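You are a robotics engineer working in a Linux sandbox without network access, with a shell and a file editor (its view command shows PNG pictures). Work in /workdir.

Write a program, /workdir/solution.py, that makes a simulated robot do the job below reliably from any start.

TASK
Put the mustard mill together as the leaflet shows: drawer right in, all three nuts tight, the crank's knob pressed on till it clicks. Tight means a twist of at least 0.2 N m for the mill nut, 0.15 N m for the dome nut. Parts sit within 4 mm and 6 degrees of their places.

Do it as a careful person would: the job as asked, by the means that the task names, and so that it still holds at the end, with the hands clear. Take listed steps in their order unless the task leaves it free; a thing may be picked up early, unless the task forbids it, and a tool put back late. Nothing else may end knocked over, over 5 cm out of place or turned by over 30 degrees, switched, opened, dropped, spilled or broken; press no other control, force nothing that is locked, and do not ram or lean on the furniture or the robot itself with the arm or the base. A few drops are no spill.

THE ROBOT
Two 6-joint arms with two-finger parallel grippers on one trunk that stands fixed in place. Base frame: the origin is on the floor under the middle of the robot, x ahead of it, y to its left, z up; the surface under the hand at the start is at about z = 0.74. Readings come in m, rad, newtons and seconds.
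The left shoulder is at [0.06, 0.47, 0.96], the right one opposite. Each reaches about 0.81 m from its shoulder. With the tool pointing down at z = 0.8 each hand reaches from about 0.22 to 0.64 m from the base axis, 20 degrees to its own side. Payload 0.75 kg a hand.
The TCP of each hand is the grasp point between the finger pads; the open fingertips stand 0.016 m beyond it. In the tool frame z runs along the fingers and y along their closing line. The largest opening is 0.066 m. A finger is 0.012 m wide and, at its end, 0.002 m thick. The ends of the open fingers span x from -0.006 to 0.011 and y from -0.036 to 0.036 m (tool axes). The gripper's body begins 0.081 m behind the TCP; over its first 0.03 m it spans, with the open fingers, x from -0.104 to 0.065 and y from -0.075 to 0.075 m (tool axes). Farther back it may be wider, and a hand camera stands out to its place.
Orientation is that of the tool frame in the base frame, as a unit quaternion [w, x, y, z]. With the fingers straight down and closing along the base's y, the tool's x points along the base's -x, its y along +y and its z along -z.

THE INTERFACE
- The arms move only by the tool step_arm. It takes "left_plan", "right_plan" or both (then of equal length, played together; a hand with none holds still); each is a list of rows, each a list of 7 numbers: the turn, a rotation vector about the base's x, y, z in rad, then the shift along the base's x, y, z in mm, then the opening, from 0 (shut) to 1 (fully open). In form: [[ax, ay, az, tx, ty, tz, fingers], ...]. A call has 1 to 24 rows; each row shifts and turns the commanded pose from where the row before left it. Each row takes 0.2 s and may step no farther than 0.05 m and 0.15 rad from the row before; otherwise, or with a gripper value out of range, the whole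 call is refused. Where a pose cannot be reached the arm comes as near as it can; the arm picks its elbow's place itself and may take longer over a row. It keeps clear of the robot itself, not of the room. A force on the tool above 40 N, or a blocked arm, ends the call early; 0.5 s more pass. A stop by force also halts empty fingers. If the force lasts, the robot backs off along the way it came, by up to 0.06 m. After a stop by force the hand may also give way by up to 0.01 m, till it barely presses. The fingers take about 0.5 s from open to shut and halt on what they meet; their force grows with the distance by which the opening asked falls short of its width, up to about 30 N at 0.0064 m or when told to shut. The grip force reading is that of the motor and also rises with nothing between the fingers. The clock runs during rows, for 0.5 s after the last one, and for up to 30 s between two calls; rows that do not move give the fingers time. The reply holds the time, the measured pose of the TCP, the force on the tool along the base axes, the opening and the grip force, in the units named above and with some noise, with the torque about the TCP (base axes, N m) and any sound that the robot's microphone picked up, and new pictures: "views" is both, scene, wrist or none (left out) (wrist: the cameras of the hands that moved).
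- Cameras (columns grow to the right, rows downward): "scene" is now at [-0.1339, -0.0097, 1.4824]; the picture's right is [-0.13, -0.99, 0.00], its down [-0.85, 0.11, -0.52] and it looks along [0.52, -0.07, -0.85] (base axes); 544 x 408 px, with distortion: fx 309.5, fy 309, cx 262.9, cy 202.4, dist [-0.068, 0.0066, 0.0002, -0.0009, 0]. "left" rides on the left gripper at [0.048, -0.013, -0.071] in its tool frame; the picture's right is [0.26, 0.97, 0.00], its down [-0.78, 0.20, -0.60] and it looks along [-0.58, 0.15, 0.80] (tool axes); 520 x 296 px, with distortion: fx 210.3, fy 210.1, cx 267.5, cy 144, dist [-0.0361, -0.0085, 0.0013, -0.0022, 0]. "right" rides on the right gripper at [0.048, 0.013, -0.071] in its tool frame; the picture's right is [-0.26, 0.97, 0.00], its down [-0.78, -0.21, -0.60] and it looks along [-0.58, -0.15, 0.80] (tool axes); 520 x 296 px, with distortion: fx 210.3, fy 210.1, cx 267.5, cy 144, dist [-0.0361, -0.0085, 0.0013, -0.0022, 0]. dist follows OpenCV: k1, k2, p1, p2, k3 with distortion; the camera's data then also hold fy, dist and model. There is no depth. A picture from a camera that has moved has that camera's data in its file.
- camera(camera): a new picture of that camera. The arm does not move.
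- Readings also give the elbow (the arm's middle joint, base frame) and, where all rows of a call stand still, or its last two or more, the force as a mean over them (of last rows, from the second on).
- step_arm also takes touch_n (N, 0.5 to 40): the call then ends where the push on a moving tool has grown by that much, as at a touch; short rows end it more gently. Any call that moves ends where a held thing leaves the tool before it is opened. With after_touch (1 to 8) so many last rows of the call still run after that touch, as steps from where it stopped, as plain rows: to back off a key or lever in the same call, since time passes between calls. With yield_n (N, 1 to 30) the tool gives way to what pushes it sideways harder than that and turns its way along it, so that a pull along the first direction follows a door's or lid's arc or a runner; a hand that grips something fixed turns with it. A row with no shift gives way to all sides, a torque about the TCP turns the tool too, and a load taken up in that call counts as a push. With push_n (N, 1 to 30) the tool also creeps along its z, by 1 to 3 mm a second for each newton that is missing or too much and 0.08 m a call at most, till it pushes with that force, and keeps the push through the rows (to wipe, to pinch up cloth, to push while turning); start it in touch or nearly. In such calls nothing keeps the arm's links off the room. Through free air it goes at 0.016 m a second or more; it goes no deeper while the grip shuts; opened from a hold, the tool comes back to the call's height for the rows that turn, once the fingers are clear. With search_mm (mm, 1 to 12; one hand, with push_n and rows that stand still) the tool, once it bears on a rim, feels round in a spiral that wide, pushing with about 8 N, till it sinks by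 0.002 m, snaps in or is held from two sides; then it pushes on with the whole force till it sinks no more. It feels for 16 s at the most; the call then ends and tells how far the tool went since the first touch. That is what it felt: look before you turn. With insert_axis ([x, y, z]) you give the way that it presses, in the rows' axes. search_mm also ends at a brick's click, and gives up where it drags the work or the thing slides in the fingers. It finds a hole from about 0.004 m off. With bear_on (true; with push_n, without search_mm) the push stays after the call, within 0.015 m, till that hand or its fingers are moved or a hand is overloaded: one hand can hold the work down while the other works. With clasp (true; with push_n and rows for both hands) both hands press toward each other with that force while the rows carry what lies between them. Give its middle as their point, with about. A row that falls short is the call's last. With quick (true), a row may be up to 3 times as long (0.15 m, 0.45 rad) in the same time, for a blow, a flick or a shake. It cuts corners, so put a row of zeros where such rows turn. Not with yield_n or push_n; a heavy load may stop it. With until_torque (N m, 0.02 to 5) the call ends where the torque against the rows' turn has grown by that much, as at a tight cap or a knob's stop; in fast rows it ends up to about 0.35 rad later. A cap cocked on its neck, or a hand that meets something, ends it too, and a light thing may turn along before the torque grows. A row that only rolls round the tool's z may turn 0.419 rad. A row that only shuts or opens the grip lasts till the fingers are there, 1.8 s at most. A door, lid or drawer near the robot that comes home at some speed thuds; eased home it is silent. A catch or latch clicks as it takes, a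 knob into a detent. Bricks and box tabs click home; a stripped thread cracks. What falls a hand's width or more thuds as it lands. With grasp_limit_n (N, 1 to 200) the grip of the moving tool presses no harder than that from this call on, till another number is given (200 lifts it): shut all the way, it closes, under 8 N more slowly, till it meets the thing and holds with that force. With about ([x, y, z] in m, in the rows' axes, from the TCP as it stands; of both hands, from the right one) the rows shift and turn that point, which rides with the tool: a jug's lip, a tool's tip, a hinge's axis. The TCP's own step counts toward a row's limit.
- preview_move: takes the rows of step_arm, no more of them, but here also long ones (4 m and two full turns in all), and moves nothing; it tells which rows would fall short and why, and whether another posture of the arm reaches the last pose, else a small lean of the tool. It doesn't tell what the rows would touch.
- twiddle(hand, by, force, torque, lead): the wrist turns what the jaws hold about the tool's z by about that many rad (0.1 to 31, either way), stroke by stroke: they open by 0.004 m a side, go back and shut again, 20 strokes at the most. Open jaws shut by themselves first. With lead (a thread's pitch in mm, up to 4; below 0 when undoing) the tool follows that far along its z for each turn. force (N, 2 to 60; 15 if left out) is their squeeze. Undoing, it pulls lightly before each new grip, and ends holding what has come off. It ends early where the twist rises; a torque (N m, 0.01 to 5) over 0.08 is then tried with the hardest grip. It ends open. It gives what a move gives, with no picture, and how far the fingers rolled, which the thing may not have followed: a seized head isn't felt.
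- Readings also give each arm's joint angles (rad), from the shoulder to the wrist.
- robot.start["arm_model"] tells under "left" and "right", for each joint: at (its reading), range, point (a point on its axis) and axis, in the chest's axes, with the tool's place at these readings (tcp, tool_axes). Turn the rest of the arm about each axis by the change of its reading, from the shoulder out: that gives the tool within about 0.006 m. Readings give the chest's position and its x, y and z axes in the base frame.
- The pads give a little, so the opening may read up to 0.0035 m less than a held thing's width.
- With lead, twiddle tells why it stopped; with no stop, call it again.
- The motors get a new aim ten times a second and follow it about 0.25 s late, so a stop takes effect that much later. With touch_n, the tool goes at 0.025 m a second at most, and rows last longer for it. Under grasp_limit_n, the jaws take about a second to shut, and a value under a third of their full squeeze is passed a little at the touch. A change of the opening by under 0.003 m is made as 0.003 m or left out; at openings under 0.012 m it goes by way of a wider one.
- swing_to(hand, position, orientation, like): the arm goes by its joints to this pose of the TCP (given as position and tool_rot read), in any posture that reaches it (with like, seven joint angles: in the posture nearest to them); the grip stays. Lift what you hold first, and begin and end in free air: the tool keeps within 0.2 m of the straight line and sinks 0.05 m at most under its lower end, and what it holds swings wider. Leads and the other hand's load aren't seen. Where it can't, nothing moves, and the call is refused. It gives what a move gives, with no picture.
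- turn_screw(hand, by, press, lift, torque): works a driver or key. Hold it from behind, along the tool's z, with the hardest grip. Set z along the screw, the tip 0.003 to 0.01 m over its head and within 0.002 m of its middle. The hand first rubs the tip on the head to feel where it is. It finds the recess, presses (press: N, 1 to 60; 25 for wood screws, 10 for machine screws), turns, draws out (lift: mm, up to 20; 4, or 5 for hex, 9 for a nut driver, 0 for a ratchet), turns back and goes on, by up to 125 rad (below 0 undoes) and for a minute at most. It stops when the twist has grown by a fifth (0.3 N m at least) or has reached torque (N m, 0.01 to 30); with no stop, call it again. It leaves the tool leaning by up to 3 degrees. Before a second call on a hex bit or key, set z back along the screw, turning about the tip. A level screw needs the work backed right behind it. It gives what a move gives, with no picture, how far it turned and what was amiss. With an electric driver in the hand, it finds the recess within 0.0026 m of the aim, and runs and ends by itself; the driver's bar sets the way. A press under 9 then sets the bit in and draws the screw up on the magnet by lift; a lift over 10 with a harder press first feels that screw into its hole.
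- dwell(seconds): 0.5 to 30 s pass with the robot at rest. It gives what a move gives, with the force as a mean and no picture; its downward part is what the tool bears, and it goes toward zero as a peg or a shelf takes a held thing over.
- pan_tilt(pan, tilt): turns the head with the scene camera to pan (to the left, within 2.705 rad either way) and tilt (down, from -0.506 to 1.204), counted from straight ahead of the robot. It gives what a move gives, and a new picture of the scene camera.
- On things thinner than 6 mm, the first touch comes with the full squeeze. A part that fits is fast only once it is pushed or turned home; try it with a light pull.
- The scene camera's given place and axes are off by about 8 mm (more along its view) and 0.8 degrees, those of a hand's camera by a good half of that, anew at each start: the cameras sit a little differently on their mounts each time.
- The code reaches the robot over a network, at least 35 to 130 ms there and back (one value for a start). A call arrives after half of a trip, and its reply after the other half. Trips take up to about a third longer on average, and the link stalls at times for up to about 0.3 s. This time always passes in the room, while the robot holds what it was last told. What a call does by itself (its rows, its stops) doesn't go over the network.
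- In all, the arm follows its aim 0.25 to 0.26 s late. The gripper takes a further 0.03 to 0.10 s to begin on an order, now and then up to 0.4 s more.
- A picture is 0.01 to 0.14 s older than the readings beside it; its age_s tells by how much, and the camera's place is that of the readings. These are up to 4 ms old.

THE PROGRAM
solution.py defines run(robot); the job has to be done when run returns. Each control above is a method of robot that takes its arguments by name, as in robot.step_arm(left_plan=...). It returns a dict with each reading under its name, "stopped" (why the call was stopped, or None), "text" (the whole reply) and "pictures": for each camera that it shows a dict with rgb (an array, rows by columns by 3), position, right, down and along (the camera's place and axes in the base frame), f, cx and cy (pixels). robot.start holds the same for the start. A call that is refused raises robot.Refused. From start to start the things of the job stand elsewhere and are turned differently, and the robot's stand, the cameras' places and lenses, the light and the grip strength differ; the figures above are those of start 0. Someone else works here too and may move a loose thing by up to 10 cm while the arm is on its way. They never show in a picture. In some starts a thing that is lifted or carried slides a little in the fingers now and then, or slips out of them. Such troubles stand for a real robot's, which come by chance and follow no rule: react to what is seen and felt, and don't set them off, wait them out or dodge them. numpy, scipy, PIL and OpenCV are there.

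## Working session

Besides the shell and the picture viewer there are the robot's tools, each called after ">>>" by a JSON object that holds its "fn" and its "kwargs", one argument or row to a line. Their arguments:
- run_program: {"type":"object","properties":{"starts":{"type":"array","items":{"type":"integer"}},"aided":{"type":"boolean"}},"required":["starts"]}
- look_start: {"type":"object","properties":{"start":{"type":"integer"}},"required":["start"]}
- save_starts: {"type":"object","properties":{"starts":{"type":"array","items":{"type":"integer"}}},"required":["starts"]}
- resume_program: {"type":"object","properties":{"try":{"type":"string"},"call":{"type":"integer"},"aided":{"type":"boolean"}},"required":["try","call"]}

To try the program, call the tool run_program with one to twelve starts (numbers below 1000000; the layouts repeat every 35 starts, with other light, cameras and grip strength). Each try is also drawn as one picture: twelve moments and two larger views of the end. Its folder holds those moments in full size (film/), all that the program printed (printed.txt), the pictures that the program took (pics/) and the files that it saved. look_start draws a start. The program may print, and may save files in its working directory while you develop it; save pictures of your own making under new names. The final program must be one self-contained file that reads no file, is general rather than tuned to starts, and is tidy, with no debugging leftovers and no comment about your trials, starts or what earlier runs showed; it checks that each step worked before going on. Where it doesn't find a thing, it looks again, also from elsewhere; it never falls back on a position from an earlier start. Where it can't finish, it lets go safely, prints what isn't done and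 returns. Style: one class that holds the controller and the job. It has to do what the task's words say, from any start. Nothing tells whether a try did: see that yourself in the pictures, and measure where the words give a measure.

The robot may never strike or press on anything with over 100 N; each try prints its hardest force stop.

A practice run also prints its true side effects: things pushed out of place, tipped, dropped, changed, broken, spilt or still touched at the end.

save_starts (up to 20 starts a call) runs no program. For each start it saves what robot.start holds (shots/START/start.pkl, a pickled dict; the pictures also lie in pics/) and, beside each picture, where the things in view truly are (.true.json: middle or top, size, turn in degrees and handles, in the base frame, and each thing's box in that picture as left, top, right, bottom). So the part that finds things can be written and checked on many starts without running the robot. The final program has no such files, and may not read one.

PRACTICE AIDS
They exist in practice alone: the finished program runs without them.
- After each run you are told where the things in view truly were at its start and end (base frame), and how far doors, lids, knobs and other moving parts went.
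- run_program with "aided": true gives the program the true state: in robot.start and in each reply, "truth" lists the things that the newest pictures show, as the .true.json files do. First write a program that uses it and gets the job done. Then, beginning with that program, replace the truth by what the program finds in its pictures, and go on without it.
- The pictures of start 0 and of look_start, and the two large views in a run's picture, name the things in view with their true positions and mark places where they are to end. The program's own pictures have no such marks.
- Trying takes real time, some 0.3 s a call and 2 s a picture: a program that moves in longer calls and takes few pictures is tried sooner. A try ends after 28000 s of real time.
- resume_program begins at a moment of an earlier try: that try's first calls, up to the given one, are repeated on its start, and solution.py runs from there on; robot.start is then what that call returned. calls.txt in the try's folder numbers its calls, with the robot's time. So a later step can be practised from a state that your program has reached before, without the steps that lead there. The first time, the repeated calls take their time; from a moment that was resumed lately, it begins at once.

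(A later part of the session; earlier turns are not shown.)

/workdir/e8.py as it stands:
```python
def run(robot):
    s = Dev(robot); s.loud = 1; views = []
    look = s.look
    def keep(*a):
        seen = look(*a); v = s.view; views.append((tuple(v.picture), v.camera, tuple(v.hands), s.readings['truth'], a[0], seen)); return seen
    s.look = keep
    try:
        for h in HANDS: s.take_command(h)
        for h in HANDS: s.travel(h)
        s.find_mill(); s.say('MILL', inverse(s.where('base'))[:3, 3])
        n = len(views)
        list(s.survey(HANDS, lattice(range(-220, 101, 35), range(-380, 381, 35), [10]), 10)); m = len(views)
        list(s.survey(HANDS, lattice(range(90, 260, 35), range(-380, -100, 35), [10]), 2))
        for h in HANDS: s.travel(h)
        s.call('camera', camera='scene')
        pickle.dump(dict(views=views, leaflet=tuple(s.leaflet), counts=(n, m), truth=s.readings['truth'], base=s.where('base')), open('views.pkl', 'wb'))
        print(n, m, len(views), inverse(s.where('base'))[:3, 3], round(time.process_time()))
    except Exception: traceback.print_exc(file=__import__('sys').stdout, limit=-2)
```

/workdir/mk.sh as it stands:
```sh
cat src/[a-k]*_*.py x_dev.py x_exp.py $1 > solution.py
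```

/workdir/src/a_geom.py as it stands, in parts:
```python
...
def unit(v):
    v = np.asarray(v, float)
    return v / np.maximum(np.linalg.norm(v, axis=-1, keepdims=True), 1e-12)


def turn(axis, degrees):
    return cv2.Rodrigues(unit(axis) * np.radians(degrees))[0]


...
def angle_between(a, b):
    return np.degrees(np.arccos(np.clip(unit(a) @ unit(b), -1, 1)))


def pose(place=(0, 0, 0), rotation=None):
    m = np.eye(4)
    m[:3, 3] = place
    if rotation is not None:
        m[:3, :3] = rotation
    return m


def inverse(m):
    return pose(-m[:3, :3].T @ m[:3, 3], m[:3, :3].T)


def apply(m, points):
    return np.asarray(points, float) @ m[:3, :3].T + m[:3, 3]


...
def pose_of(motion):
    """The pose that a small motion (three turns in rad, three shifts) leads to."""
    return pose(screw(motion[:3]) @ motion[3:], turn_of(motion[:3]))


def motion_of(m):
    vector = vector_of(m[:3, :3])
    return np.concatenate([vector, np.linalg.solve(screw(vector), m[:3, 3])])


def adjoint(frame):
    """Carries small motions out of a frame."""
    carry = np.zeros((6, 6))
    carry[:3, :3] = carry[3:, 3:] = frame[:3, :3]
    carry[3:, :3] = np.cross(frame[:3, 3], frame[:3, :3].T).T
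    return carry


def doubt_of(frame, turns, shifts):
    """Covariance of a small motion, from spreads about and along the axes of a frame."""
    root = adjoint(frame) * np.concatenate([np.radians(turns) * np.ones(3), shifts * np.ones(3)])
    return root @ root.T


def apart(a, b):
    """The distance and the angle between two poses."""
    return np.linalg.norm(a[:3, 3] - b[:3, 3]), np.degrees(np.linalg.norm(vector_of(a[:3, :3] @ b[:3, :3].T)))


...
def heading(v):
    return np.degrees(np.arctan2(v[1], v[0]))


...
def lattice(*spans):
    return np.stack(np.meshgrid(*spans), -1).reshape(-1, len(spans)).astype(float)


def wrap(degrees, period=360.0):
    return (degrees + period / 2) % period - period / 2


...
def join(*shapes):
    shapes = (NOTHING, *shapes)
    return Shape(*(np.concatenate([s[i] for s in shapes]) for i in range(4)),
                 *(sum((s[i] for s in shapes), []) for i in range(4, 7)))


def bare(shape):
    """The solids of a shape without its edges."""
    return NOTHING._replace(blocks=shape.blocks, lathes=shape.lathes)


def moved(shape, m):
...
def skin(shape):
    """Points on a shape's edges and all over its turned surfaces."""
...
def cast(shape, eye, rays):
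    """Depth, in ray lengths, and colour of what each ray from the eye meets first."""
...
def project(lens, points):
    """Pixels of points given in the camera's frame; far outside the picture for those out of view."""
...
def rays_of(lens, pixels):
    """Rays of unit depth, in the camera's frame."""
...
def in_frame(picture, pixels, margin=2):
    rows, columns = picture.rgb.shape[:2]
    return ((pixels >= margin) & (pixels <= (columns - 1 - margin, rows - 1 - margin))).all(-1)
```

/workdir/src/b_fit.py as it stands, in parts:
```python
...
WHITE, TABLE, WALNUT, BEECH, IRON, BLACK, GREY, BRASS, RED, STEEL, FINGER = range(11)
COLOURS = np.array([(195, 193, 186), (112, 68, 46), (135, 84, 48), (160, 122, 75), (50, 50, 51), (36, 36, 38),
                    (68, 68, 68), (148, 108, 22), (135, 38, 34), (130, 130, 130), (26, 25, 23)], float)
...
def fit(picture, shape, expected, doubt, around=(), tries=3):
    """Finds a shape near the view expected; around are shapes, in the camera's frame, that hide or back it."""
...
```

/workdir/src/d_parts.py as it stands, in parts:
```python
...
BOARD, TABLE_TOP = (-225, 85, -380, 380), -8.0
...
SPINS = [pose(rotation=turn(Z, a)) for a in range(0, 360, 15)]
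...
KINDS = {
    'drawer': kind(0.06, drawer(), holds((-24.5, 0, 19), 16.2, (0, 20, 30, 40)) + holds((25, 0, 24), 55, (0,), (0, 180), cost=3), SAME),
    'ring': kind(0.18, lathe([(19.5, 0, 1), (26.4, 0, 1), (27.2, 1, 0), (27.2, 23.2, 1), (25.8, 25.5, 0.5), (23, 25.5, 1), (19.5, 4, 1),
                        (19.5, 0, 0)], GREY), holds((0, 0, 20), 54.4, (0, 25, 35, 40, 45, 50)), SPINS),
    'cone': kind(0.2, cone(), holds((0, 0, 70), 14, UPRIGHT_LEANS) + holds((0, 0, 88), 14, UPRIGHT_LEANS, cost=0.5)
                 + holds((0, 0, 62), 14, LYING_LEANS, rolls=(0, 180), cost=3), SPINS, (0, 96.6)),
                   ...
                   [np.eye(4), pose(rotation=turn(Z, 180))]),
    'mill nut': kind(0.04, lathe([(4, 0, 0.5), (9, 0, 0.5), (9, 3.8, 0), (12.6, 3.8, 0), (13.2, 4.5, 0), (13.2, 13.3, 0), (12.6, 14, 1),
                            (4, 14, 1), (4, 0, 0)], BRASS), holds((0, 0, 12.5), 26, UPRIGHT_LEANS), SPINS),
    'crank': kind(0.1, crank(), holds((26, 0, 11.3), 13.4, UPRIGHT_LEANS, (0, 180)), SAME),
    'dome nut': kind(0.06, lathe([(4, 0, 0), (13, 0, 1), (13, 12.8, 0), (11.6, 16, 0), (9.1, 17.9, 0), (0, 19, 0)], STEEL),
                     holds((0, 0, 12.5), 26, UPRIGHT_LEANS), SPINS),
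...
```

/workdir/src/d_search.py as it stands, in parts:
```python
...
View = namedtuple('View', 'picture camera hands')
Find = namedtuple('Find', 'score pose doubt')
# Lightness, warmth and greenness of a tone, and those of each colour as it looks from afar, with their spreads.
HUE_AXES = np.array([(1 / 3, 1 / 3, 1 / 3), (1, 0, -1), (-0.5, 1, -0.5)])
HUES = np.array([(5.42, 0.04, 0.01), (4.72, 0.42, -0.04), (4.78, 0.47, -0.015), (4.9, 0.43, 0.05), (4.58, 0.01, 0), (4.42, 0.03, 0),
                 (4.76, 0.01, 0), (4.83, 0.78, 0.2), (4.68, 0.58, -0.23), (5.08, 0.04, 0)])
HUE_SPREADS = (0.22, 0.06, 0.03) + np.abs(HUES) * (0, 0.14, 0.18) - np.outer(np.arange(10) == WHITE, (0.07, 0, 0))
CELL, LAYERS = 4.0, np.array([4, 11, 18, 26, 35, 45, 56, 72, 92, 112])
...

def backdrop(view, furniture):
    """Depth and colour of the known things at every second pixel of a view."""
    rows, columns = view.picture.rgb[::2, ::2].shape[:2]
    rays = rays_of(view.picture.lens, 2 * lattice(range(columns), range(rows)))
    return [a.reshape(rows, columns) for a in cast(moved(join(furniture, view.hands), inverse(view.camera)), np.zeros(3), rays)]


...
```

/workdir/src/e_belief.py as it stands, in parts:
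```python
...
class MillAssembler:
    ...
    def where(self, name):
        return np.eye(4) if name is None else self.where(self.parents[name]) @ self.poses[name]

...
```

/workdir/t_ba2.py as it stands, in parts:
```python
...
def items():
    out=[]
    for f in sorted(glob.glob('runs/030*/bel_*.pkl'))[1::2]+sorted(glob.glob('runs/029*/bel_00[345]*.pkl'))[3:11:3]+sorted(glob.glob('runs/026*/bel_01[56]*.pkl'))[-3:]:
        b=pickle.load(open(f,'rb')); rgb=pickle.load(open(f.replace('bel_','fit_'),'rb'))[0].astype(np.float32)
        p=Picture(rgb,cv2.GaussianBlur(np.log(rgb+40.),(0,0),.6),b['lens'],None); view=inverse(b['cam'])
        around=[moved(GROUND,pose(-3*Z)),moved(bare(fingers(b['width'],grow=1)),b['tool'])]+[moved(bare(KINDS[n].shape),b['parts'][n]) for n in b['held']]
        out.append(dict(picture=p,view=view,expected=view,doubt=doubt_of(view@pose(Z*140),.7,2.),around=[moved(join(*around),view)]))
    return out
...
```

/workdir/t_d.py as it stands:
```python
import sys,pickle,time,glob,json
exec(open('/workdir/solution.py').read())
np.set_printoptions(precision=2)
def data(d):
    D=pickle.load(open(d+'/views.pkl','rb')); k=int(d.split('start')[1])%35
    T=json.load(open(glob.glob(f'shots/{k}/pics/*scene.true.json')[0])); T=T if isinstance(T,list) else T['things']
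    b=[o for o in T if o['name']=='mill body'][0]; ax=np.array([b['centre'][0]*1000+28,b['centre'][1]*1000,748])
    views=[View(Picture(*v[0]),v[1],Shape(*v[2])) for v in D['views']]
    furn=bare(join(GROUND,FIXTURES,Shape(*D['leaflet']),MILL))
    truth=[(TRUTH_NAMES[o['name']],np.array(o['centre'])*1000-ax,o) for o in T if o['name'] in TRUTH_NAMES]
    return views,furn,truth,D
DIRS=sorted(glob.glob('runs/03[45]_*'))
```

```bash
cd /workdir && python - <<'EOF'
p='src/d_search.py'; s=open(p).read()
head=s[:s.index("def backdrop(")]
head=head.replace("Find = namedtuple('Find', 'score pose doubt')\n","""# At every second pixel of a view: its likeness to each colour, and the depth and colour of the things known.
Study = namedtuple('Study', 'view likeness depth colours')
Find = namedtuple('Find', 'edges colours pose doubt')
""")
head=head.replace("np.abs(HUES) * (0, 0.14, 0.18) - np.outer(np.arange(10) == WHITE, (0.07, 0, 0))","np.abs(HUES[:, 1:]) @ ((0.12, 0.14, 0), (0, 0, 0.18)) - np.outer(np.arange(10) == WHITE, 0.07 * X)")
body='''def backdrop(view, solids):
    rows, columns = view.picture.rgb[::2, ::2].shape[:2]
    rays = rays_of(view.picture.lens, 2 * lattice(range(columns), range(rows)))
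    return [a.reshape(rows, columns) for a in cast(moved(solids, inverse(view.camera)), np.zeros(3), rays)]


def study_of(view, furniture):
    """The colours are taken as under an even white light, going by the board or else by the table."""
    depth, colours = backdrop(view, join(furniture, view.hands))
    rgb = cv2.GaussianBlur(view.picture.rgb, (0, 0), 0.9)[::2, ::2]
    ground = WHITE if (colours == WHITE).sum() > 300 else TABLE
    if (colours == ground).any():
        rgb = rgb * COLOURS[ground] / np.maximum(np.percentile(rgb[colours == ground], 60, axis=0), 5)
    light = ndimage.grey_closing(np.where(colours == WHITE, rgb[..., 2] / COLOURS[WHITE, 2], 0), 41)
    light = ndimage.gaussian_filter(np.where(light > 0.5, np.clip(light, 0.7, 1.6), 1), 3)
    hues = np.log(rgb / light[..., None] + 40) @ HUE_AXES.T
    likeness = np.exp(-0.5 * (((hues[:, :, None] - HUES) / HUE_SPREADS) ** 2).sum(-1))
    return Study(view, likeness, np.minimum(depth, 9999).astype(np.float32), colours)


def take_in(study, solids):
    """Adds to the things known in a study."""
    depth, colours = backdrop(study.view, solids)
    nearer = depth < study.depth
    study.depth[nearer], study.colours[nearer] = depth[nearer], colours[nearer]


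def votes(study, points, colours):
    """How well a study shows the points, and that times how much they look like these colours rather than like what is known."""
    points = apply(inverse(study.view.camera), points)
    pixels = project(study.view.picture.lens, points)
    shown = in_frame(study.view.picture, pixels) & (points[..., 2] > 30)
    column, row = np.moveaxis((pixels * shown[..., None] / 2).round().astype(int), -1, 0)
    shown &= cv2.erode(study.depth, np.ones((3, 3)))[row, column] > points[..., 2] - 12
    like, known = study.likeness[row, column, colours], study.colours[row, column]
    usual = study.likeness[row, column, np.where((0 <= known) & (known < STEEL), known, colours)]
    weight = shown * (250 / np.maximum(np.linalg.norm(points, axis=-1), 200)) ** 3
    return np.array([weight, weight * ((like - usual) / (like + usual + 0.15) - 0.3 * (like < 0.03))])


def ground_under(places):
    x, y = places[..., :1], places[..., 1:2]
    return places * (1, 1, 0) + Z * np.where((BOARD[0] < x) & (x < BOARD[1]) & (BOARD[2] < y) & (y < BOARD[3]), 0, TABLE_TOP)


@functools.cache
def core(sort):
    """Some points just under a part's surface, with their colours."""
    kind_, points, colours = KINDS[sort], [], []
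    targets = lattice(*(np.linspace(a, b, int((b - a) / 5) + 3)[1:-1] for a, b in zip(kind_.skin.min(0), kind_.skin.max(0))))
    for way in (X, -X, Y, -Y, Z, Z):
        rays = unit(targets - 2000 * way)
        depth, colour = cast(kind_.shape, 2000 * way, rays)
        points += list(2000 * way + rays[colour >= 0] * (depth[colour >= 0, None] + 2))
        colours += list(colour[colour >= 0])
    pick = np.random.default_rng(0).permutation(len(points))[:70]
    return np.array(points)[pick], np.array(colours)[pick]


def mismatch(kind_, a, b):
    """By what distance and angle a part's pose differs from the nearest twin of another."""
    middle, axis = pose(kind_.middle), Z if len(kind_.twins) >= len(SPINS) else X
    return np.array([apart(a @ middle, b @ middle)[0],
                     min(angle_between(a[:3, :3] @ axis, (b @ twin)[:3, :3] @ axis) for twin in (kind_.twins[0], kind_.twins[-1]))])


def proposals(sort, studies, region):
    """The poses in a region (x0, x1, y0, y1) at which the studies show most of a part's colours, the best first."""
    kind_, (points, colours), options = KINDS[sort], core(sort), []
    xs, ys = np.arange(*region[:2], CELL), np.arange(*region[2:], CELL)
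    places = ground_under(lattice(xs, ys, [0])).reshape(len(ys), len(xs), 3)

    @functools.cache
    def agreement(colour, layer):
        weight, total = sum(votes(study, places + LAYERS[layer] * Z, colour) for study in studies)
        return np.pad(total / (weight + 0.4), 25, constant_values=-0.3)

    for rest, lift in itertools.product(kind_.rests, (0, 7)):
        for yaw in range(0, 360, 360 if len(kind_.twins) >= len(SPINS) and rest[2, 2] > 0.99 else 15):
            lie = pose(lift * Z, turn(Z, yaw)) @ rest
            at = apply(lie, points)
            cells = zip(colours, np.abs(at[:, 2:] - LAYERS).argmin(1), (at[:, :2] / CELL).round().astype(int) + 25)
            score = np.mean([agreement(colour, layer)[j:j + len(ys), i:i + len(xs)] for colour, layer, (i, j) in cells], 0)
            peaks = np.argwhere((score == ndimage.maximum_filter(score, 7)) & (score > 0.03))
            options += [(score[j, i] - lift / 200, pose(places[j, i]) @ lie) for j, i in peaks]
    chosen = []
    for _, m in sorted(options, key=lambda option: -option[0]):
        others = np.reshape([mismatch(kind_, m, other) for other in chosen], (-1, 2))
        if (others > (14, 35)).any(1).all() and (others[:, 0] < 25).sum() < 4:
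            chosen.append(m)
            yield m


def refined(sort, m, sway, studies, furniture):
    """Draws a part's pose onto its edges in the views that show it best, tilting it by about the sway, and scores it."""
    kind_, (points, colours), matches = KINDS[sort], core(sort), {}
    doubt = doubt_of(pose(kind_.middle, m[:3, :3].T), (sway, sway, 7), (3, 3, 0.5 + sway / 3))
    clear = np.array([votes(study, apply(m, points), colours)[0].mean() for study in studies])
    best = [i for i in np.argsort(-clear)[:4] if clear[i] > 0.15 * clear.max()]
    for i in best + best[:2]:
        view = studies[i].view
        expected = inverse(view.camera) @ m
        slopes = adjoint(expected)
        spread = slopes @ doubt @ slopes.T + doubt_of(expected @ pose(kind_.middle), 0.7, 1.3)
        found = fit(view.picture, kind_.shape, expected, spread, [moved(join(furniture, view.hands), inverse(view.camera))], 2)
        matches[i] = found.match
        if found.match > 0.4:
            gain = np.linalg.solve(spread, slopes @ doubt).T
            m, doubt = m @ pose_of(gain @ motion_of(found.view @ inverse(expected))), doubt - gain @ (spread - found.doubt) @ gain.T
    weight, total = sum(votes(study, apply(m, points), colours) for study in studies).mean(1)
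    return Find(sum(clear[i] * match for i, match in matches.items()) / (clear[best].sum() + 0.03), total / (weight + 0.2), m, doubt)
'''
open(p,'w').write(head+body)
EOF
sh mk.sh e8.py; cat > t_det.py <<'EOF'
exec(open('t_d.py').read())
ORDER=['drawer','hopper','crank','bridge','ring','knob','mill nut','mill nut','cone','pillar','pillar','dome nut']
for d in [x for x in DIRS if x.split('start')[1] in sys.argv[1:]]:
    views,furn,truth,D=data(d); t=time.time()
    studies=[study_of(v,furn) for v in views]; print(d)
    for n in ORDER:
        K=KINDS[n]; out=[]
        fs=[refined(n,m,10 if n=='crank' or .1<abs(m[2,2])<.9 and n=='pillar' else .5,studies,furn) for m in itertools.islice(proposals(n,studies,(-260,261,-420,421)),7)]
        fs.sort(key=lambda f:-f.edges-.5*f.colours); last=None
        for f in fs:
            if last is not None and (mismatch(K,f.pose,last)<(6,15)).all(): continue
            last=last if last is not None else f.pose
            c=apply(f.pose,K.middle); e,o=min([(np.linalg.norm(c-p),i) for i,(nn,p,o) in enumerate(truth) if nn==n]); o=truth[o][2]
            yaw=heading(f.pose[:3,0])-90*(n in('drawer','bridge'))-o['yaw'] if n in('drawer','bridge','crank') else heading(f.pose[:3,2])+90-o['yaw'] if o['tilt']>30 else 0
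            out.append(f"{f.edges*100:.0f}/{f.colours*100:.0f} e{e:.0f} y{wrap(yaw):.0f} t{angle_between(f.pose[:3,2],Z)-o['tilt']:.0f}".replace(' y0','').replace(' y-0','').replace(' t0','').replace(' t-0',''))
        print(f'  {n:9s}',' | '.join(out[:3]))
        if fs:
            sol=moved(bare(K.shape),fs[0].pose); furn=join(furn,sol)
            for st in studies: take_in(st,sol)
    print('  time',round(time.time()-t,1))
EOF
export OMP_NUM_THREADS=1 OPENBLAS_NUM_THREADS=1; python t_det.py 6 0 3 > /tmp/a.txt 2>&1 & python t_det.py 30 9 29 > /tmp/b.txt 2>&1; wait; cat /tmp/a.txt /tmp/b.txt
```

```text
runs/034_start6
  drawer    63/59 e2 | 47/46 e22 y-179 | 29/22 e13 y-143
  hopper    64/50 e3 t1
  crank     73/21 e4 t1 | 54/13 e8 y-179 t13 | 51/5 e21 y-2 t3
  bridge    71/70 e7 y179 t1 | 55/60 e16 y180 | 50/54 e24 y179 t1
  ring      65/70 e2
  knob      79/67 e2 y179 | 73/66 e3 y-1 | 37/62 e5 y70
  mill nut  60/56 e2 | 64/41 e1
  mill nut  64/41 e1
  cone      77/55 e1 t1 | 39/29 e69 t96 | 33/33 e68 t97
  pillar    62/69 e2 | 62/61 e4 y180 | 60/52 e8
  pillar    62/61 e4 y180 | 70/18 e187 t90 | 72/11 e111 t90
  dome nut  82/42 e1 | 53/43 e114 | 48/25 e597
  time 21.2
runs/035_start0
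  drawer    75/70 e1 t1 | 60/48 e30 y-180 t1 | 44/46 e7 y-7
  hopper    72/54 e1
  crank     79/31 e3 t1 | 48/35 e3 y179 t9 | 54/-5 e79 y-16 t13
  bridge    79/77 e2 y-180 t1 | 63/59 e8 t1 | 61/56 e22 y179 t1
  ring      70/72 e1 t1 | 20/3 e229 | 17/3 e199
  knob      85/66 e1 y-2 t-1 | 45/50 e5 y-109 t-90 | 36/60 e6 y-92
  mill nut  81/68 e1 | 78/58 e1
  mill nut  78/58 e1
  cone      76/60 e1 | 37/38 e67 t97 | 37/36 e76 t97
  pillar    82/65 e1 | 84/56 e1 | 80/42 e7 y180
  pillar    84/56 e1 | 80/42 e7 y180 | 61/8 e413 t90
  dome nut  90/39 e1 | 55/34 e102 | 37/66 e588
  time 22.3
runs/035_start3
  drawer    71/69 e1 y-1 | 53/53 e27 y180 t1 | 42/50 e21 y-179
  hopper    76/54 e2
  crank     50/34 e6 y-1 t-16 | 42/25 e4 y-177 t-10
  bridge    76/74 e6 | 55/59 e19 y180 | 50/60 e32 y180
  ring      68/66 e1 t1 | 18/4 e136 | 17/7 e109
  knob      93/38 e1 y1 | 81/37 e2 y179 t-1 | 46/45 e8 y100
  mill nut  76/56 e1 t1 | 74/50 e1
  mill nut  74/50 e1
  cone      76/48 e2 | 36/29 e67 t97 | 35/15 e67 t97
  pillar    81/64 e1 | 74/46 e5 t1 | 50/41 e8 t28
  pillar    74/46 e5 t1 | 50/41 e8 t28 | 54/23 e247 t90
  dome nut  90/36 e1 | 57/55 e140 | 68/20 e324
  time 21.3
runs/034_start30
  drawer    77/73 e0 t1 | 54/52 e18 y180 t1 | 35/32 e21 y-135
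  hopper    72/48 e1
  crank     81/41 e2 t4 | 59/40 e1 y179 t3
  bridge    79/74 e2 t1 | 61/60 e23 y180 t1 | 63/54 e10 t1
  ring      64/62 e1
  knob      86/69 e1 y-180 t-1 | 80/66 e2 | 42/62 e5 y-34 t-90
  mill nut  80/60 e1 | 77/57 e1 t1
  mill nut  77/57 e1 t1
  cone      77/60 e2 | 40/39 e67 t96 | 36/40 e67 t97
  pillar    78/49 e1 t1 | 86/29 e1 y107 t2 | 56/37 e11 y-61 t41
  pillar    86/29 e1 y107 t2 | 56/37 e11 y-61 t41 | 57/22 e219 y44 t41
  dome nut  88/50 e1 | 59/64 e346 | 64/33 e170
  time 21.6
runs/035_start29
  drawer    71/69 e1 | 52/62 e23 y-180 t1 | 36/49 e17 y35
  hopper    75/54 e2
  crank     76/36 e2 t2 | 58/33 e4 y-178 t12 | 48/29 e16 y180 t8
  bridge    78/74 e5 | 53/57 e30 y-180 t1 | 57/40 e19 t1
  ring      68/70 e2
  knob      91/69 e1 | 55/63 e5 t90 | 55/20 e6 t90
  mill nut  81/61 e1 | 73/58 e1
  mill nut  73/58 e1
  cone      75/52 e1 | 41/29 e78 t96 | 40/30 e66 t97
  pillar    83/65 e2 t1 | 78/63 e2 t1 | 58/41 e13 t25
  pillar    78/63 e2 t1 | 58/41 e13 t25 | 53/33 e30 t90
  dome nut  87/45 e1 | 54/42 e113 | 42/55 e522
  time 21.9
runs/035_start9
  drawer    75/69 e0 | 68/41 e29 y180 | 32/25 e18 y38
  hopper    72/53 e2
  crank     63/49 e3 t-7 | 48/42 e2 y179 t-8 | 47/29 e7 y178 t4
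  bridge    77/73 e6 t1 | 54/60 e23 y180 | 60/43 e13
  ring      71/73 e2 t1
  knob      87/67 e0 y1 | 79/64 e1 y-179 | 39/55 e6 y-66
  mill nut  78/68 e2 | 76/59 e2
  mill nut  76/59 e2
  cone      74/53 e1 | 34/36 e65 t97 | 34/35 e73 t97
  pillar    70/64 e2 t1 | 79/45 e2 t1 | 56/27 e17 t14
  pillar    79/45 e2 t1 | 25/40 e394 t90 | 31/25 e253 t90
  dome nut  80/43 e1 | 51/41 e410 | 39/40 e289
  time 20.7
```

```bash
cd /workdir && ls && ls src && wc -l src/*.py && cat mk.sh && cat src/a_geom.py
```

```text
body_items.pkl
body_items2.pkl
crop.py
dev.py
e10.py
e11.py
e12.py
e3.py
e4.py
e5.py
e6.py
e7.py
e8.py
e9.py
fits.py
lg.sh
log.txt
m_body.py
mk.sh
mont.py
old
part_items.pkl
pics
plot.py
runs
shots
solution.py
src
start0
t1.py
t_b.py
t_ba.py
t_ba2.py
t_c2.py
t_col.py
t_d.py
t_det.py
t_k.py
t_lf.py
t_lf2.py
t_m.py
t_o.py
t_p.py
t_plan.py
t_r.py
t_range.py
t_tr.py
t_v.py
tab.py
x_dev.py
x_exp.py
zoom.py
a_geom.py
b_fit.py
c0_hand.py
d_arm.py
d_parts.py
d_search.py
e_belief.py
f_motion.py
g_handle.py
h_screw.py
i_find.py
  342 src/a_geom.py
  129 src/b_fit.py
   53 src/c0_hand.py
   96 src/d_arm.py
  138 src/d_parts.py
  144 src/d_search.py
  186 src/e_belief.py
  138 src/f_motion.py
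  212 src/g_handle.py
  139 src/h_screw.py
   53 src/i_find.py
 1630 total
cat src/[a-k]*_*.py x_dev.py x_exp.py $1 > solution.py
"""Puts the mustard mill together.

Lengths are in mm, angles in degrees unless a name says otherwise, poses are 4x4 matrices.
The hand cameras are located by fitting edge models of the mill and its parts to their pictures,
so that each part is steered onto its seat by what the camera sees, not by the joint readings.
"""
import functools
import itertools
from collections import namedtuple
from types import SimpleNamespace

import cv2
import numpy as np
from scipy import ndimage
from scipy.optimize import least_squares
from scipy.spatial import ConvexHull, cKDTree
from scipy.spatial.transform import Rotation

# ---------------------------------------------------------------- poses

X, Y, Z = np.eye(3)


def unit(v):
    v = np.asarray(v, float)
    return v / np.maximum(np.linalg.norm(v, axis=-1, keepdims=True), 1e-12)


def turn(axis, degrees):
    return cv2.Rodrigues(unit(axis) * np.radians(degrees))[0]


def turn_of(vector):
    return cv2.Rodrigues(np.array(vector, float))[0]


def vector_of(rotation):
    """Rotation vector in rad."""
    return Rotation.from_matrix(rotation).as_rotvec()


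def turn_between(a, b):
    """The shortest rotation that takes direction a to direction b."""
    a, b = unit(a), unit(b)
    cross = np.cross(a, b)
    if np.linalg.norm(cross) < 1e-9:
        return np.eye(3) if a @ b > 0 else turn(np.cross(a, X if abs(a[0]) < 0.9 else Y), 180)
    return turn_of(unit(cross) * np.arctan2(np.linalg.norm(cross), a @ b))


def angle_between(a, b):
    return np.degrees(np.arccos(np.clip(unit(a) @ unit(b), -1, 1)))


def pose(place=(0, 0, 0), rotation=None):
    m = np.eye(4)
    m[:3, 3] = place
    if rotation is not None:
        m[:3, :3] = rotation
    return m


def inverse(m):
    return pose(-m[:3, :3].T @ m[:3, 3], m[:3, :3].T)


def apply(m, points):
    return np.asarray(points, float) @ m[:3, :3].T + m[:3, 3]


def turned_about(point, rotation):
    return pose(np.asarray(point) - rotation @ point, rotation)


def screw(vector):
    k = np.cross(np.eye(3), vector)
    return np.eye(3) + k / 2 + k @ k / 6 + k @ k @ k / 24


def pose_of(motion):
    """The pose that a small motion (three turns in rad, three shifts) leads to."""
    return pose(screw(motion[:3]) @ motion[3:], turn_of(motion[:3]))


def motion_of(m):
    vector = vector_of(m[:3, :3])
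    return np.concatenate([vector, np.linalg.solve(screw(vector), m[:3, 3])])


def adjoint(frame):
    """Carries small motions out of a frame."""
    carry = np.zeros((6, 6))
    carry[:3, :3] = carry[3:, 3:] = frame[:3, :3]
    carry[3:, :3] = np.cross(frame[:3, 3], frame[:3, :3].T).T
    return carry


def doubt_of(frame, turns, shifts):
    """Covariance of a small motion, from spreads about and along the axes of a frame."""
    root = adjoint(frame) * np.concatenate([np.radians(turns) * np.ones(3), shifts * np.ones(3)])
    return root @ root.T


def apart(a, b):
    """The distance and the angle between two poses."""
    return np.linalg.norm(a[:3, 3] - b[:3, 3]), np.degrees(np.linalg.norm(vector_of(a[:3, :3] @ b[:3, :3].T)))


def between(a, b, share):
    rotation = turn_of(share * vector_of(b[:3, :3] @ a[:3, :3].T)) @ a[:3, :3]
    return pose(a[:3, 3] + share * (b[:3, 3] - a[:3, 3]), rotation)


def heading(v):
    return np.degrees(np.arctan2(v[1], v[0]))


def level(degrees):
    return np.array([np.cos(np.radians(degrees)), np.sin(np.radians(degrees)), 0.0])


def lattice(*spans):
    return np.stack(np.meshgrid(*spans), -1).reshape(-1, len(spans)).astype(float)


def wrap(degrees, period=360.0):
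    return (degrees + period / 2) % period - period / 2


# ---------------------------------------------------------------- shapes

# points and tangents sample the edges. An edge with the normals of its two faces shows only as an outline.
# flanks are turned surfaces, whose outline depends on the view; blocks (convex) and lathes are the solids.
Shape = namedtuple('Shape', 'points tangents faces weights flanks blocks lathes')
NOTHING = Shape(np.zeros((0, 3)), np.zeros((0, 3)), np.zeros((0, 2, 3)), np.zeros(0), [], [], [])
SPACING = 2.0


def edges(points, tangents, weight):
    return Shape(points, tangents, np.zeros((len(points), 2, 3)), np.full(len(points), float(weight)), [], [], [])


def join(*shapes):
    shapes = (NOTHING, *shapes)
    return Shape(*(np.concatenate([s[i] for s in shapes]) for i in range(4)),
                 *(sum((s[i] for s in shapes), []) for i in range(4, 7)))


def bare(shape):
    """The solids of a shape without its edges."""
    return NOTHING._replace(blocks=shape.blocks, lathes=shape.lathes)


def moved(shape, m):
    back, rotation = inverse(m), m[:3, :3].T
    blocks = [(planes @ back, colour, [(apply(m, c), a @ rotation, r) for c, a, r in bores])
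              for planes, colour, bores in shape.blocks]
    flanks, lathes = ([(m @ frame, *rest) for frame, *rest in items] for items in (shape.flanks, shape.lathes))
    return Shape(apply(m, shape.points), shape.tangents @ rotation, shape.faces @ rotation, shape.weights,
                 flanks, blocks, lathes)


def line(a, b, weight=1.0, spacing=SPACING):
    a, b = np.array(a, float), np.array(b, float)
    n = max(1, int(np.linalg.norm(b - a) / spacing + 0.013))
    share = (np.arange(n)[:, None] + 1.0) / (n + 1)
    return edges(a + share * (b - a), np.tile(unit(b - a), (n, 1)), weight)


def outline(corners, z, weight=1.0, spacing=SPACING):
    return join(*(line((*a, z), (*b, z), weight, spacing) for a, b in zip(corners, np.roll(corners, -1, 0))))


def circle(radius, z, at=(0, 0), weight=1.0):
    n = max(14, int(2 * np.pi * radius / SPACING + 0.013))
    a = (np.arange(n) + 0.5) * 2 * np.pi / n
    ring = np.stack([np.cos(a), np.sin(a), 0 * a], 1)
    return edges(ring * radius + (*at, z), np.cross(Z, ring), weight)


def block(corners, colour, bores=()):
    """The convex solid around the corners, less the bores (x, y, radius) along z; it has no edges."""
    planes = np.unique(np.round(ConvexHull(corners).equations, 6), axis=0)
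    holes = [(np.array([x, y, 0.0]), Z, r) for x, y, r in bores]
    return NOTHING._replace(blocks=[(planes, colour, holes)])


def prism(corners, z0, z1, colour, weight=1.0, spacing=SPACING, bores=()):
    solid = block([(*c, z) for c in corners for z in (z0, z1)], colour, bores)
    if not weight:
        return solid
    uprights = [line((*c, z0), (*c, z1), weight, spacing) for c in corners]
    return join(solid, outline(corners, z0, weight, spacing), outline(corners, z1, weight, spacing), *uprights)


def rectangle(x0, x1, y0, y1):
    return [(x0, y0), (x1, y0), (x1, y1), (x0, y1)]


def box(x0, x1, y0, y1, z0, z1, colour, weight=1.0, spacing=SPACING, bores=()):
    return prism(rectangle(x0, x1, y0, y1), z0, z1, colour, weight, spacing, bores)


def lathe(profile, colour, at=(0, 0), weight=1.0):
    """A turned solid about z. The profile's points are (radius, z, weight of the edge there; 0 for a smooth bend)."""
    frame = pose((*at, 0))
    cuts = np.array([(*a[:2], *b[:2]) for a, b in zip(profile, profile[1:])], float)
    flanks = [(frame, *cut, weight) for cut in cuts if cut[3] - cut[1] > 1.2 and min(cut[0], cut[2]) > 0]
    circles = []
    for i, (r, z, sharp) in enumerate(profile):
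        if r > 0 and sharp:
            circles.append(circle(r, z, at, sharp))
        elif r > 0 and 0 < i < len(cuts):
            rim = circle(r, z, at, weight)
            out = np.cross(rim.tangents, Z)
            faces = [(z1 - z0) * out + (r0 - r1) * Z for r0, z0, r1, z1 in cuts[i - 1:i + 1]]
            circles.append(rim._replace(faces=np.stack(faces, 1)))
    return join(NOTHING._replace(flanks=flanks, lathes=[(frame, cuts, colour)]), *circles)


def edges_seen_from(shape, eye):
    """The edge samples of a shape, with the outlines that its turned surfaces have for this eye."""
    shown = (shape.faces * (shape.points - eye)[:, None]).sum(2).prod(1) <= 0
    points, tangents, weights = [shape.points[shown]], [shape.tangents[shown]], [shape.weights[shown]]
    for frame, r0, z0, r1, z1, weight in shape.flanks:
        ex, ey, ez = (eye - frame[:3, 3]) @ frame[:3, :3]
        cosine = (r0 + (r1 - r0) * (ez - z0) / (z1 - z0)) / max(np.hypot(ex, ey), 1e-6)
        if abs(cosine) > 0.97:
            continue
        n = max(1, int(np.hypot(r1 - r0, z1 - z0) / SPACING + 0.013))
        share = (np.arange(n)[:, None] + 0.5) / n
        for side in (-1, 1):
            a = np.arctan2(ey, ex) + side * np.arccos(cosine)
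            low, high = apply(frame, [(r * np.cos(a), r * np.sin(a), z) for r, z in ((r0, z0), (r1, z1))])
            points.append(low + share * (high - low))
            tangents.append(np.tile(unit(high - low), (n, 1)))
            weights.append(np.full(n, weight))
    return np.concatenate(points), np.concatenate(tangents), np.concatenate(weights)


def skin(shape):
    """Points on a shape's edges and all over its turned surfaces."""
    points = [shape.points]
    for frame, cuts, _ in shape.lathes:
        for r0, z0, r1, z1 in cuts:
            n = int(np.hypot(r1 - r0, z1 - z0) / 4) + 1
            points += [apply(frame, circle(r0 + (r1 - r0) * i / n, z0 + (z1 - z0) * i / n).points[::2]) for i in range(n)]
    return np.concatenate(points)


def gap(shape, points):
    """How far the points at least stay from a shape's blocks; negative inside."""
    return min((planes[:, :3] @ points.T + planes[:, 3:]).max(0).min(initial=999.0) for planes, _, _ in shape.blocks)


def cast(shape, eye, rays):
    """Depth, in ray lengths, and colour of what each ray from the eye meets first."""
    depth, colours = np.full(len(rays), np.inf), np.full(len(rays), -1)
    with np.errstate(divide='ignore', invalid='ignore'):
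        for planes, colour, bores in shape.blocks:
            slope = rays @ planes[:, :3].T
            t = -(planes[:, :3] @ eye + planes[:, 3]) / slope
            near = np.where(slope < 0, t, -np.inf).max(1)
            far = np.where(slope >= 0, t, np.inf).min(1)
            for centre, axis, radius in bores:
                e, d = np.cross(eye - centre, axis), np.cross(rays, axis)
                a, b, c = (d * d).sum(1), d @ e, e @ e - radius ** 2
                inside = a * near ** 2 + 2 * b * near + c < 0
                near = np.where(inside, (np.sqrt(b * b - a * c) - b) / a, near)
            hit = (near < far) & (near > 0) & (near < depth)
            depth[hit], colours[hit] = near[hit], colour
        for frame, cuts, colour in shape.lathes:
            e, d = (eye - frame[:3, 3]) @ frame[:3, :3], rays @ frame[:3, :3]
            middle = Z * (cuts[:, 1].min() + cuts[:, 3].max()) / 2
            size = np.hypot(cuts[:, [0, 2]], cuts[:, [1, 3]] - middle[2]).max() + 0.1
            close = np.flatnonzero((e - middle) @ (e - middle) - (d @ (e - middle)) ** 2 / (d * d).sum(1) < size ** 2)
            if not len(close):
                continue
            dx, dy, dz = d[close].T[:, :, None]
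            r0, z0, r1, z1 = cuts.T
            flat = np.abs(z1 - z0) < 1e-6
            k = (r1 - r0) / np.where(flat, 1, z1 - z0)
            r = r0 + k * (e[2] - z0)
            a = dx * dx + dy * dy - (k * dz) ** 2
            b = e[0] * dx + e[1] * dy - r * k * dz
            root = np.sqrt(b * b - a * (e[0] ** 2 + e[1] ** 2 - r * r))
            t = (z0 - e[2]) / dz
            out = np.hypot(e[0] + t * dx, e[1] + t * dy)
            best = np.where(flat & ((out - r0) * (out - r1) <= 0) & (t > 0), t, np.inf)
            for t in ((-b - root) / a, (-b + root) / a):
                z = e[2] + t * dz
                best = np.minimum(best, np.where(~flat & ((z - z0) * (z - z1) <= 0) & (t > 0), t, np.inf))
            best = best.min(1)
            hit = best < depth[close]
            depth[close[hit]], colours[close[hit]] = best[hit], colour
    return depth, colours


# ---------------------------------------------------------------- pictures

# lens is (fx, fy, cx, cy, k1, k2, p1, p2); given is the camera's pose as the robot reckons it
Picture = namedtuple('Picture', 'rgb tone lens given')


def picture_of(data):
    rgb = np.asarray(data['rgb'], np.float32)
    lens = (data['f'], data.get('fy', data['f']), data['cx'], data['cy'], *np.asarray(data.get('dist', np.zeros(4)))[:4])
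    axes = Rotation.from_matrix(np.array([data['right'], data['down'], data['along']]).T).as_matrix()
    tone = cv2.GaussianBlur(np.log(rgb + 40.0), (0, 0), 0.6)
    return Picture(rgb, tone, lens, pose(np.asarray(data['position']) * 1000, axes))


def project(lens, points):
    """Pixels of points given in the camera's frame; far outside the picture for those out of view."""
    fx, fy, cx, cy, k1, k2, p1, p2 = lens
    z = np.maximum(points[..., 2], 1e-3)
    x, y = points[..., 0] / z, points[..., 1] / z
    rr = np.minimum(x * x + y * y, 2.9)
    bend = 1 + k1 * rr + k2 * rr * rr
    return np.stack([cx + fx * (x * bend + 2 * p1 * x * y + p2 * (rr + 2 * x * x)),
                     cy + fy * (y * bend + 2 * p2 * x * y + p1 * (rr + 2 * y * y))], -1)


def rays_of(lens, pixels):
    """Rays of unit depth, in the camera's frame."""
    pixels = np.asarray(pixels, float)
    rays = np.concatenate([(pixels - lens[2:4]) / lens[:2], np.ones(pixels.shape[:-1] + (1,))], -1)
    for _ in range(12):
        rays[..., :2] += (pixels - project(lens, rays)) / lens[:2]
    return rays


def sample(image, pixels):
    flat = pixels.reshape(-1, 2).astype(np.float32)
    grid = np.resize(flat, (-(-len(flat) // 512), 512, 2))
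    values = cv2.remap(image, grid, None, cv2.INTER_LINEAR, borderMode=cv2.BORDER_REPLICATE)
    return values.reshape((-1,) + image.shape[2:])[:len(flat)].reshape(pixels.shape[:-1] + image.shape[2:])


def in_frame(picture, pixels, margin=2):
    rows, columns = picture.rgb.shape[:2]
    return ((pixels >= margin) & (pixels <= (columns - 1 - margin, rows - 1 - margin))).all(-1)
```

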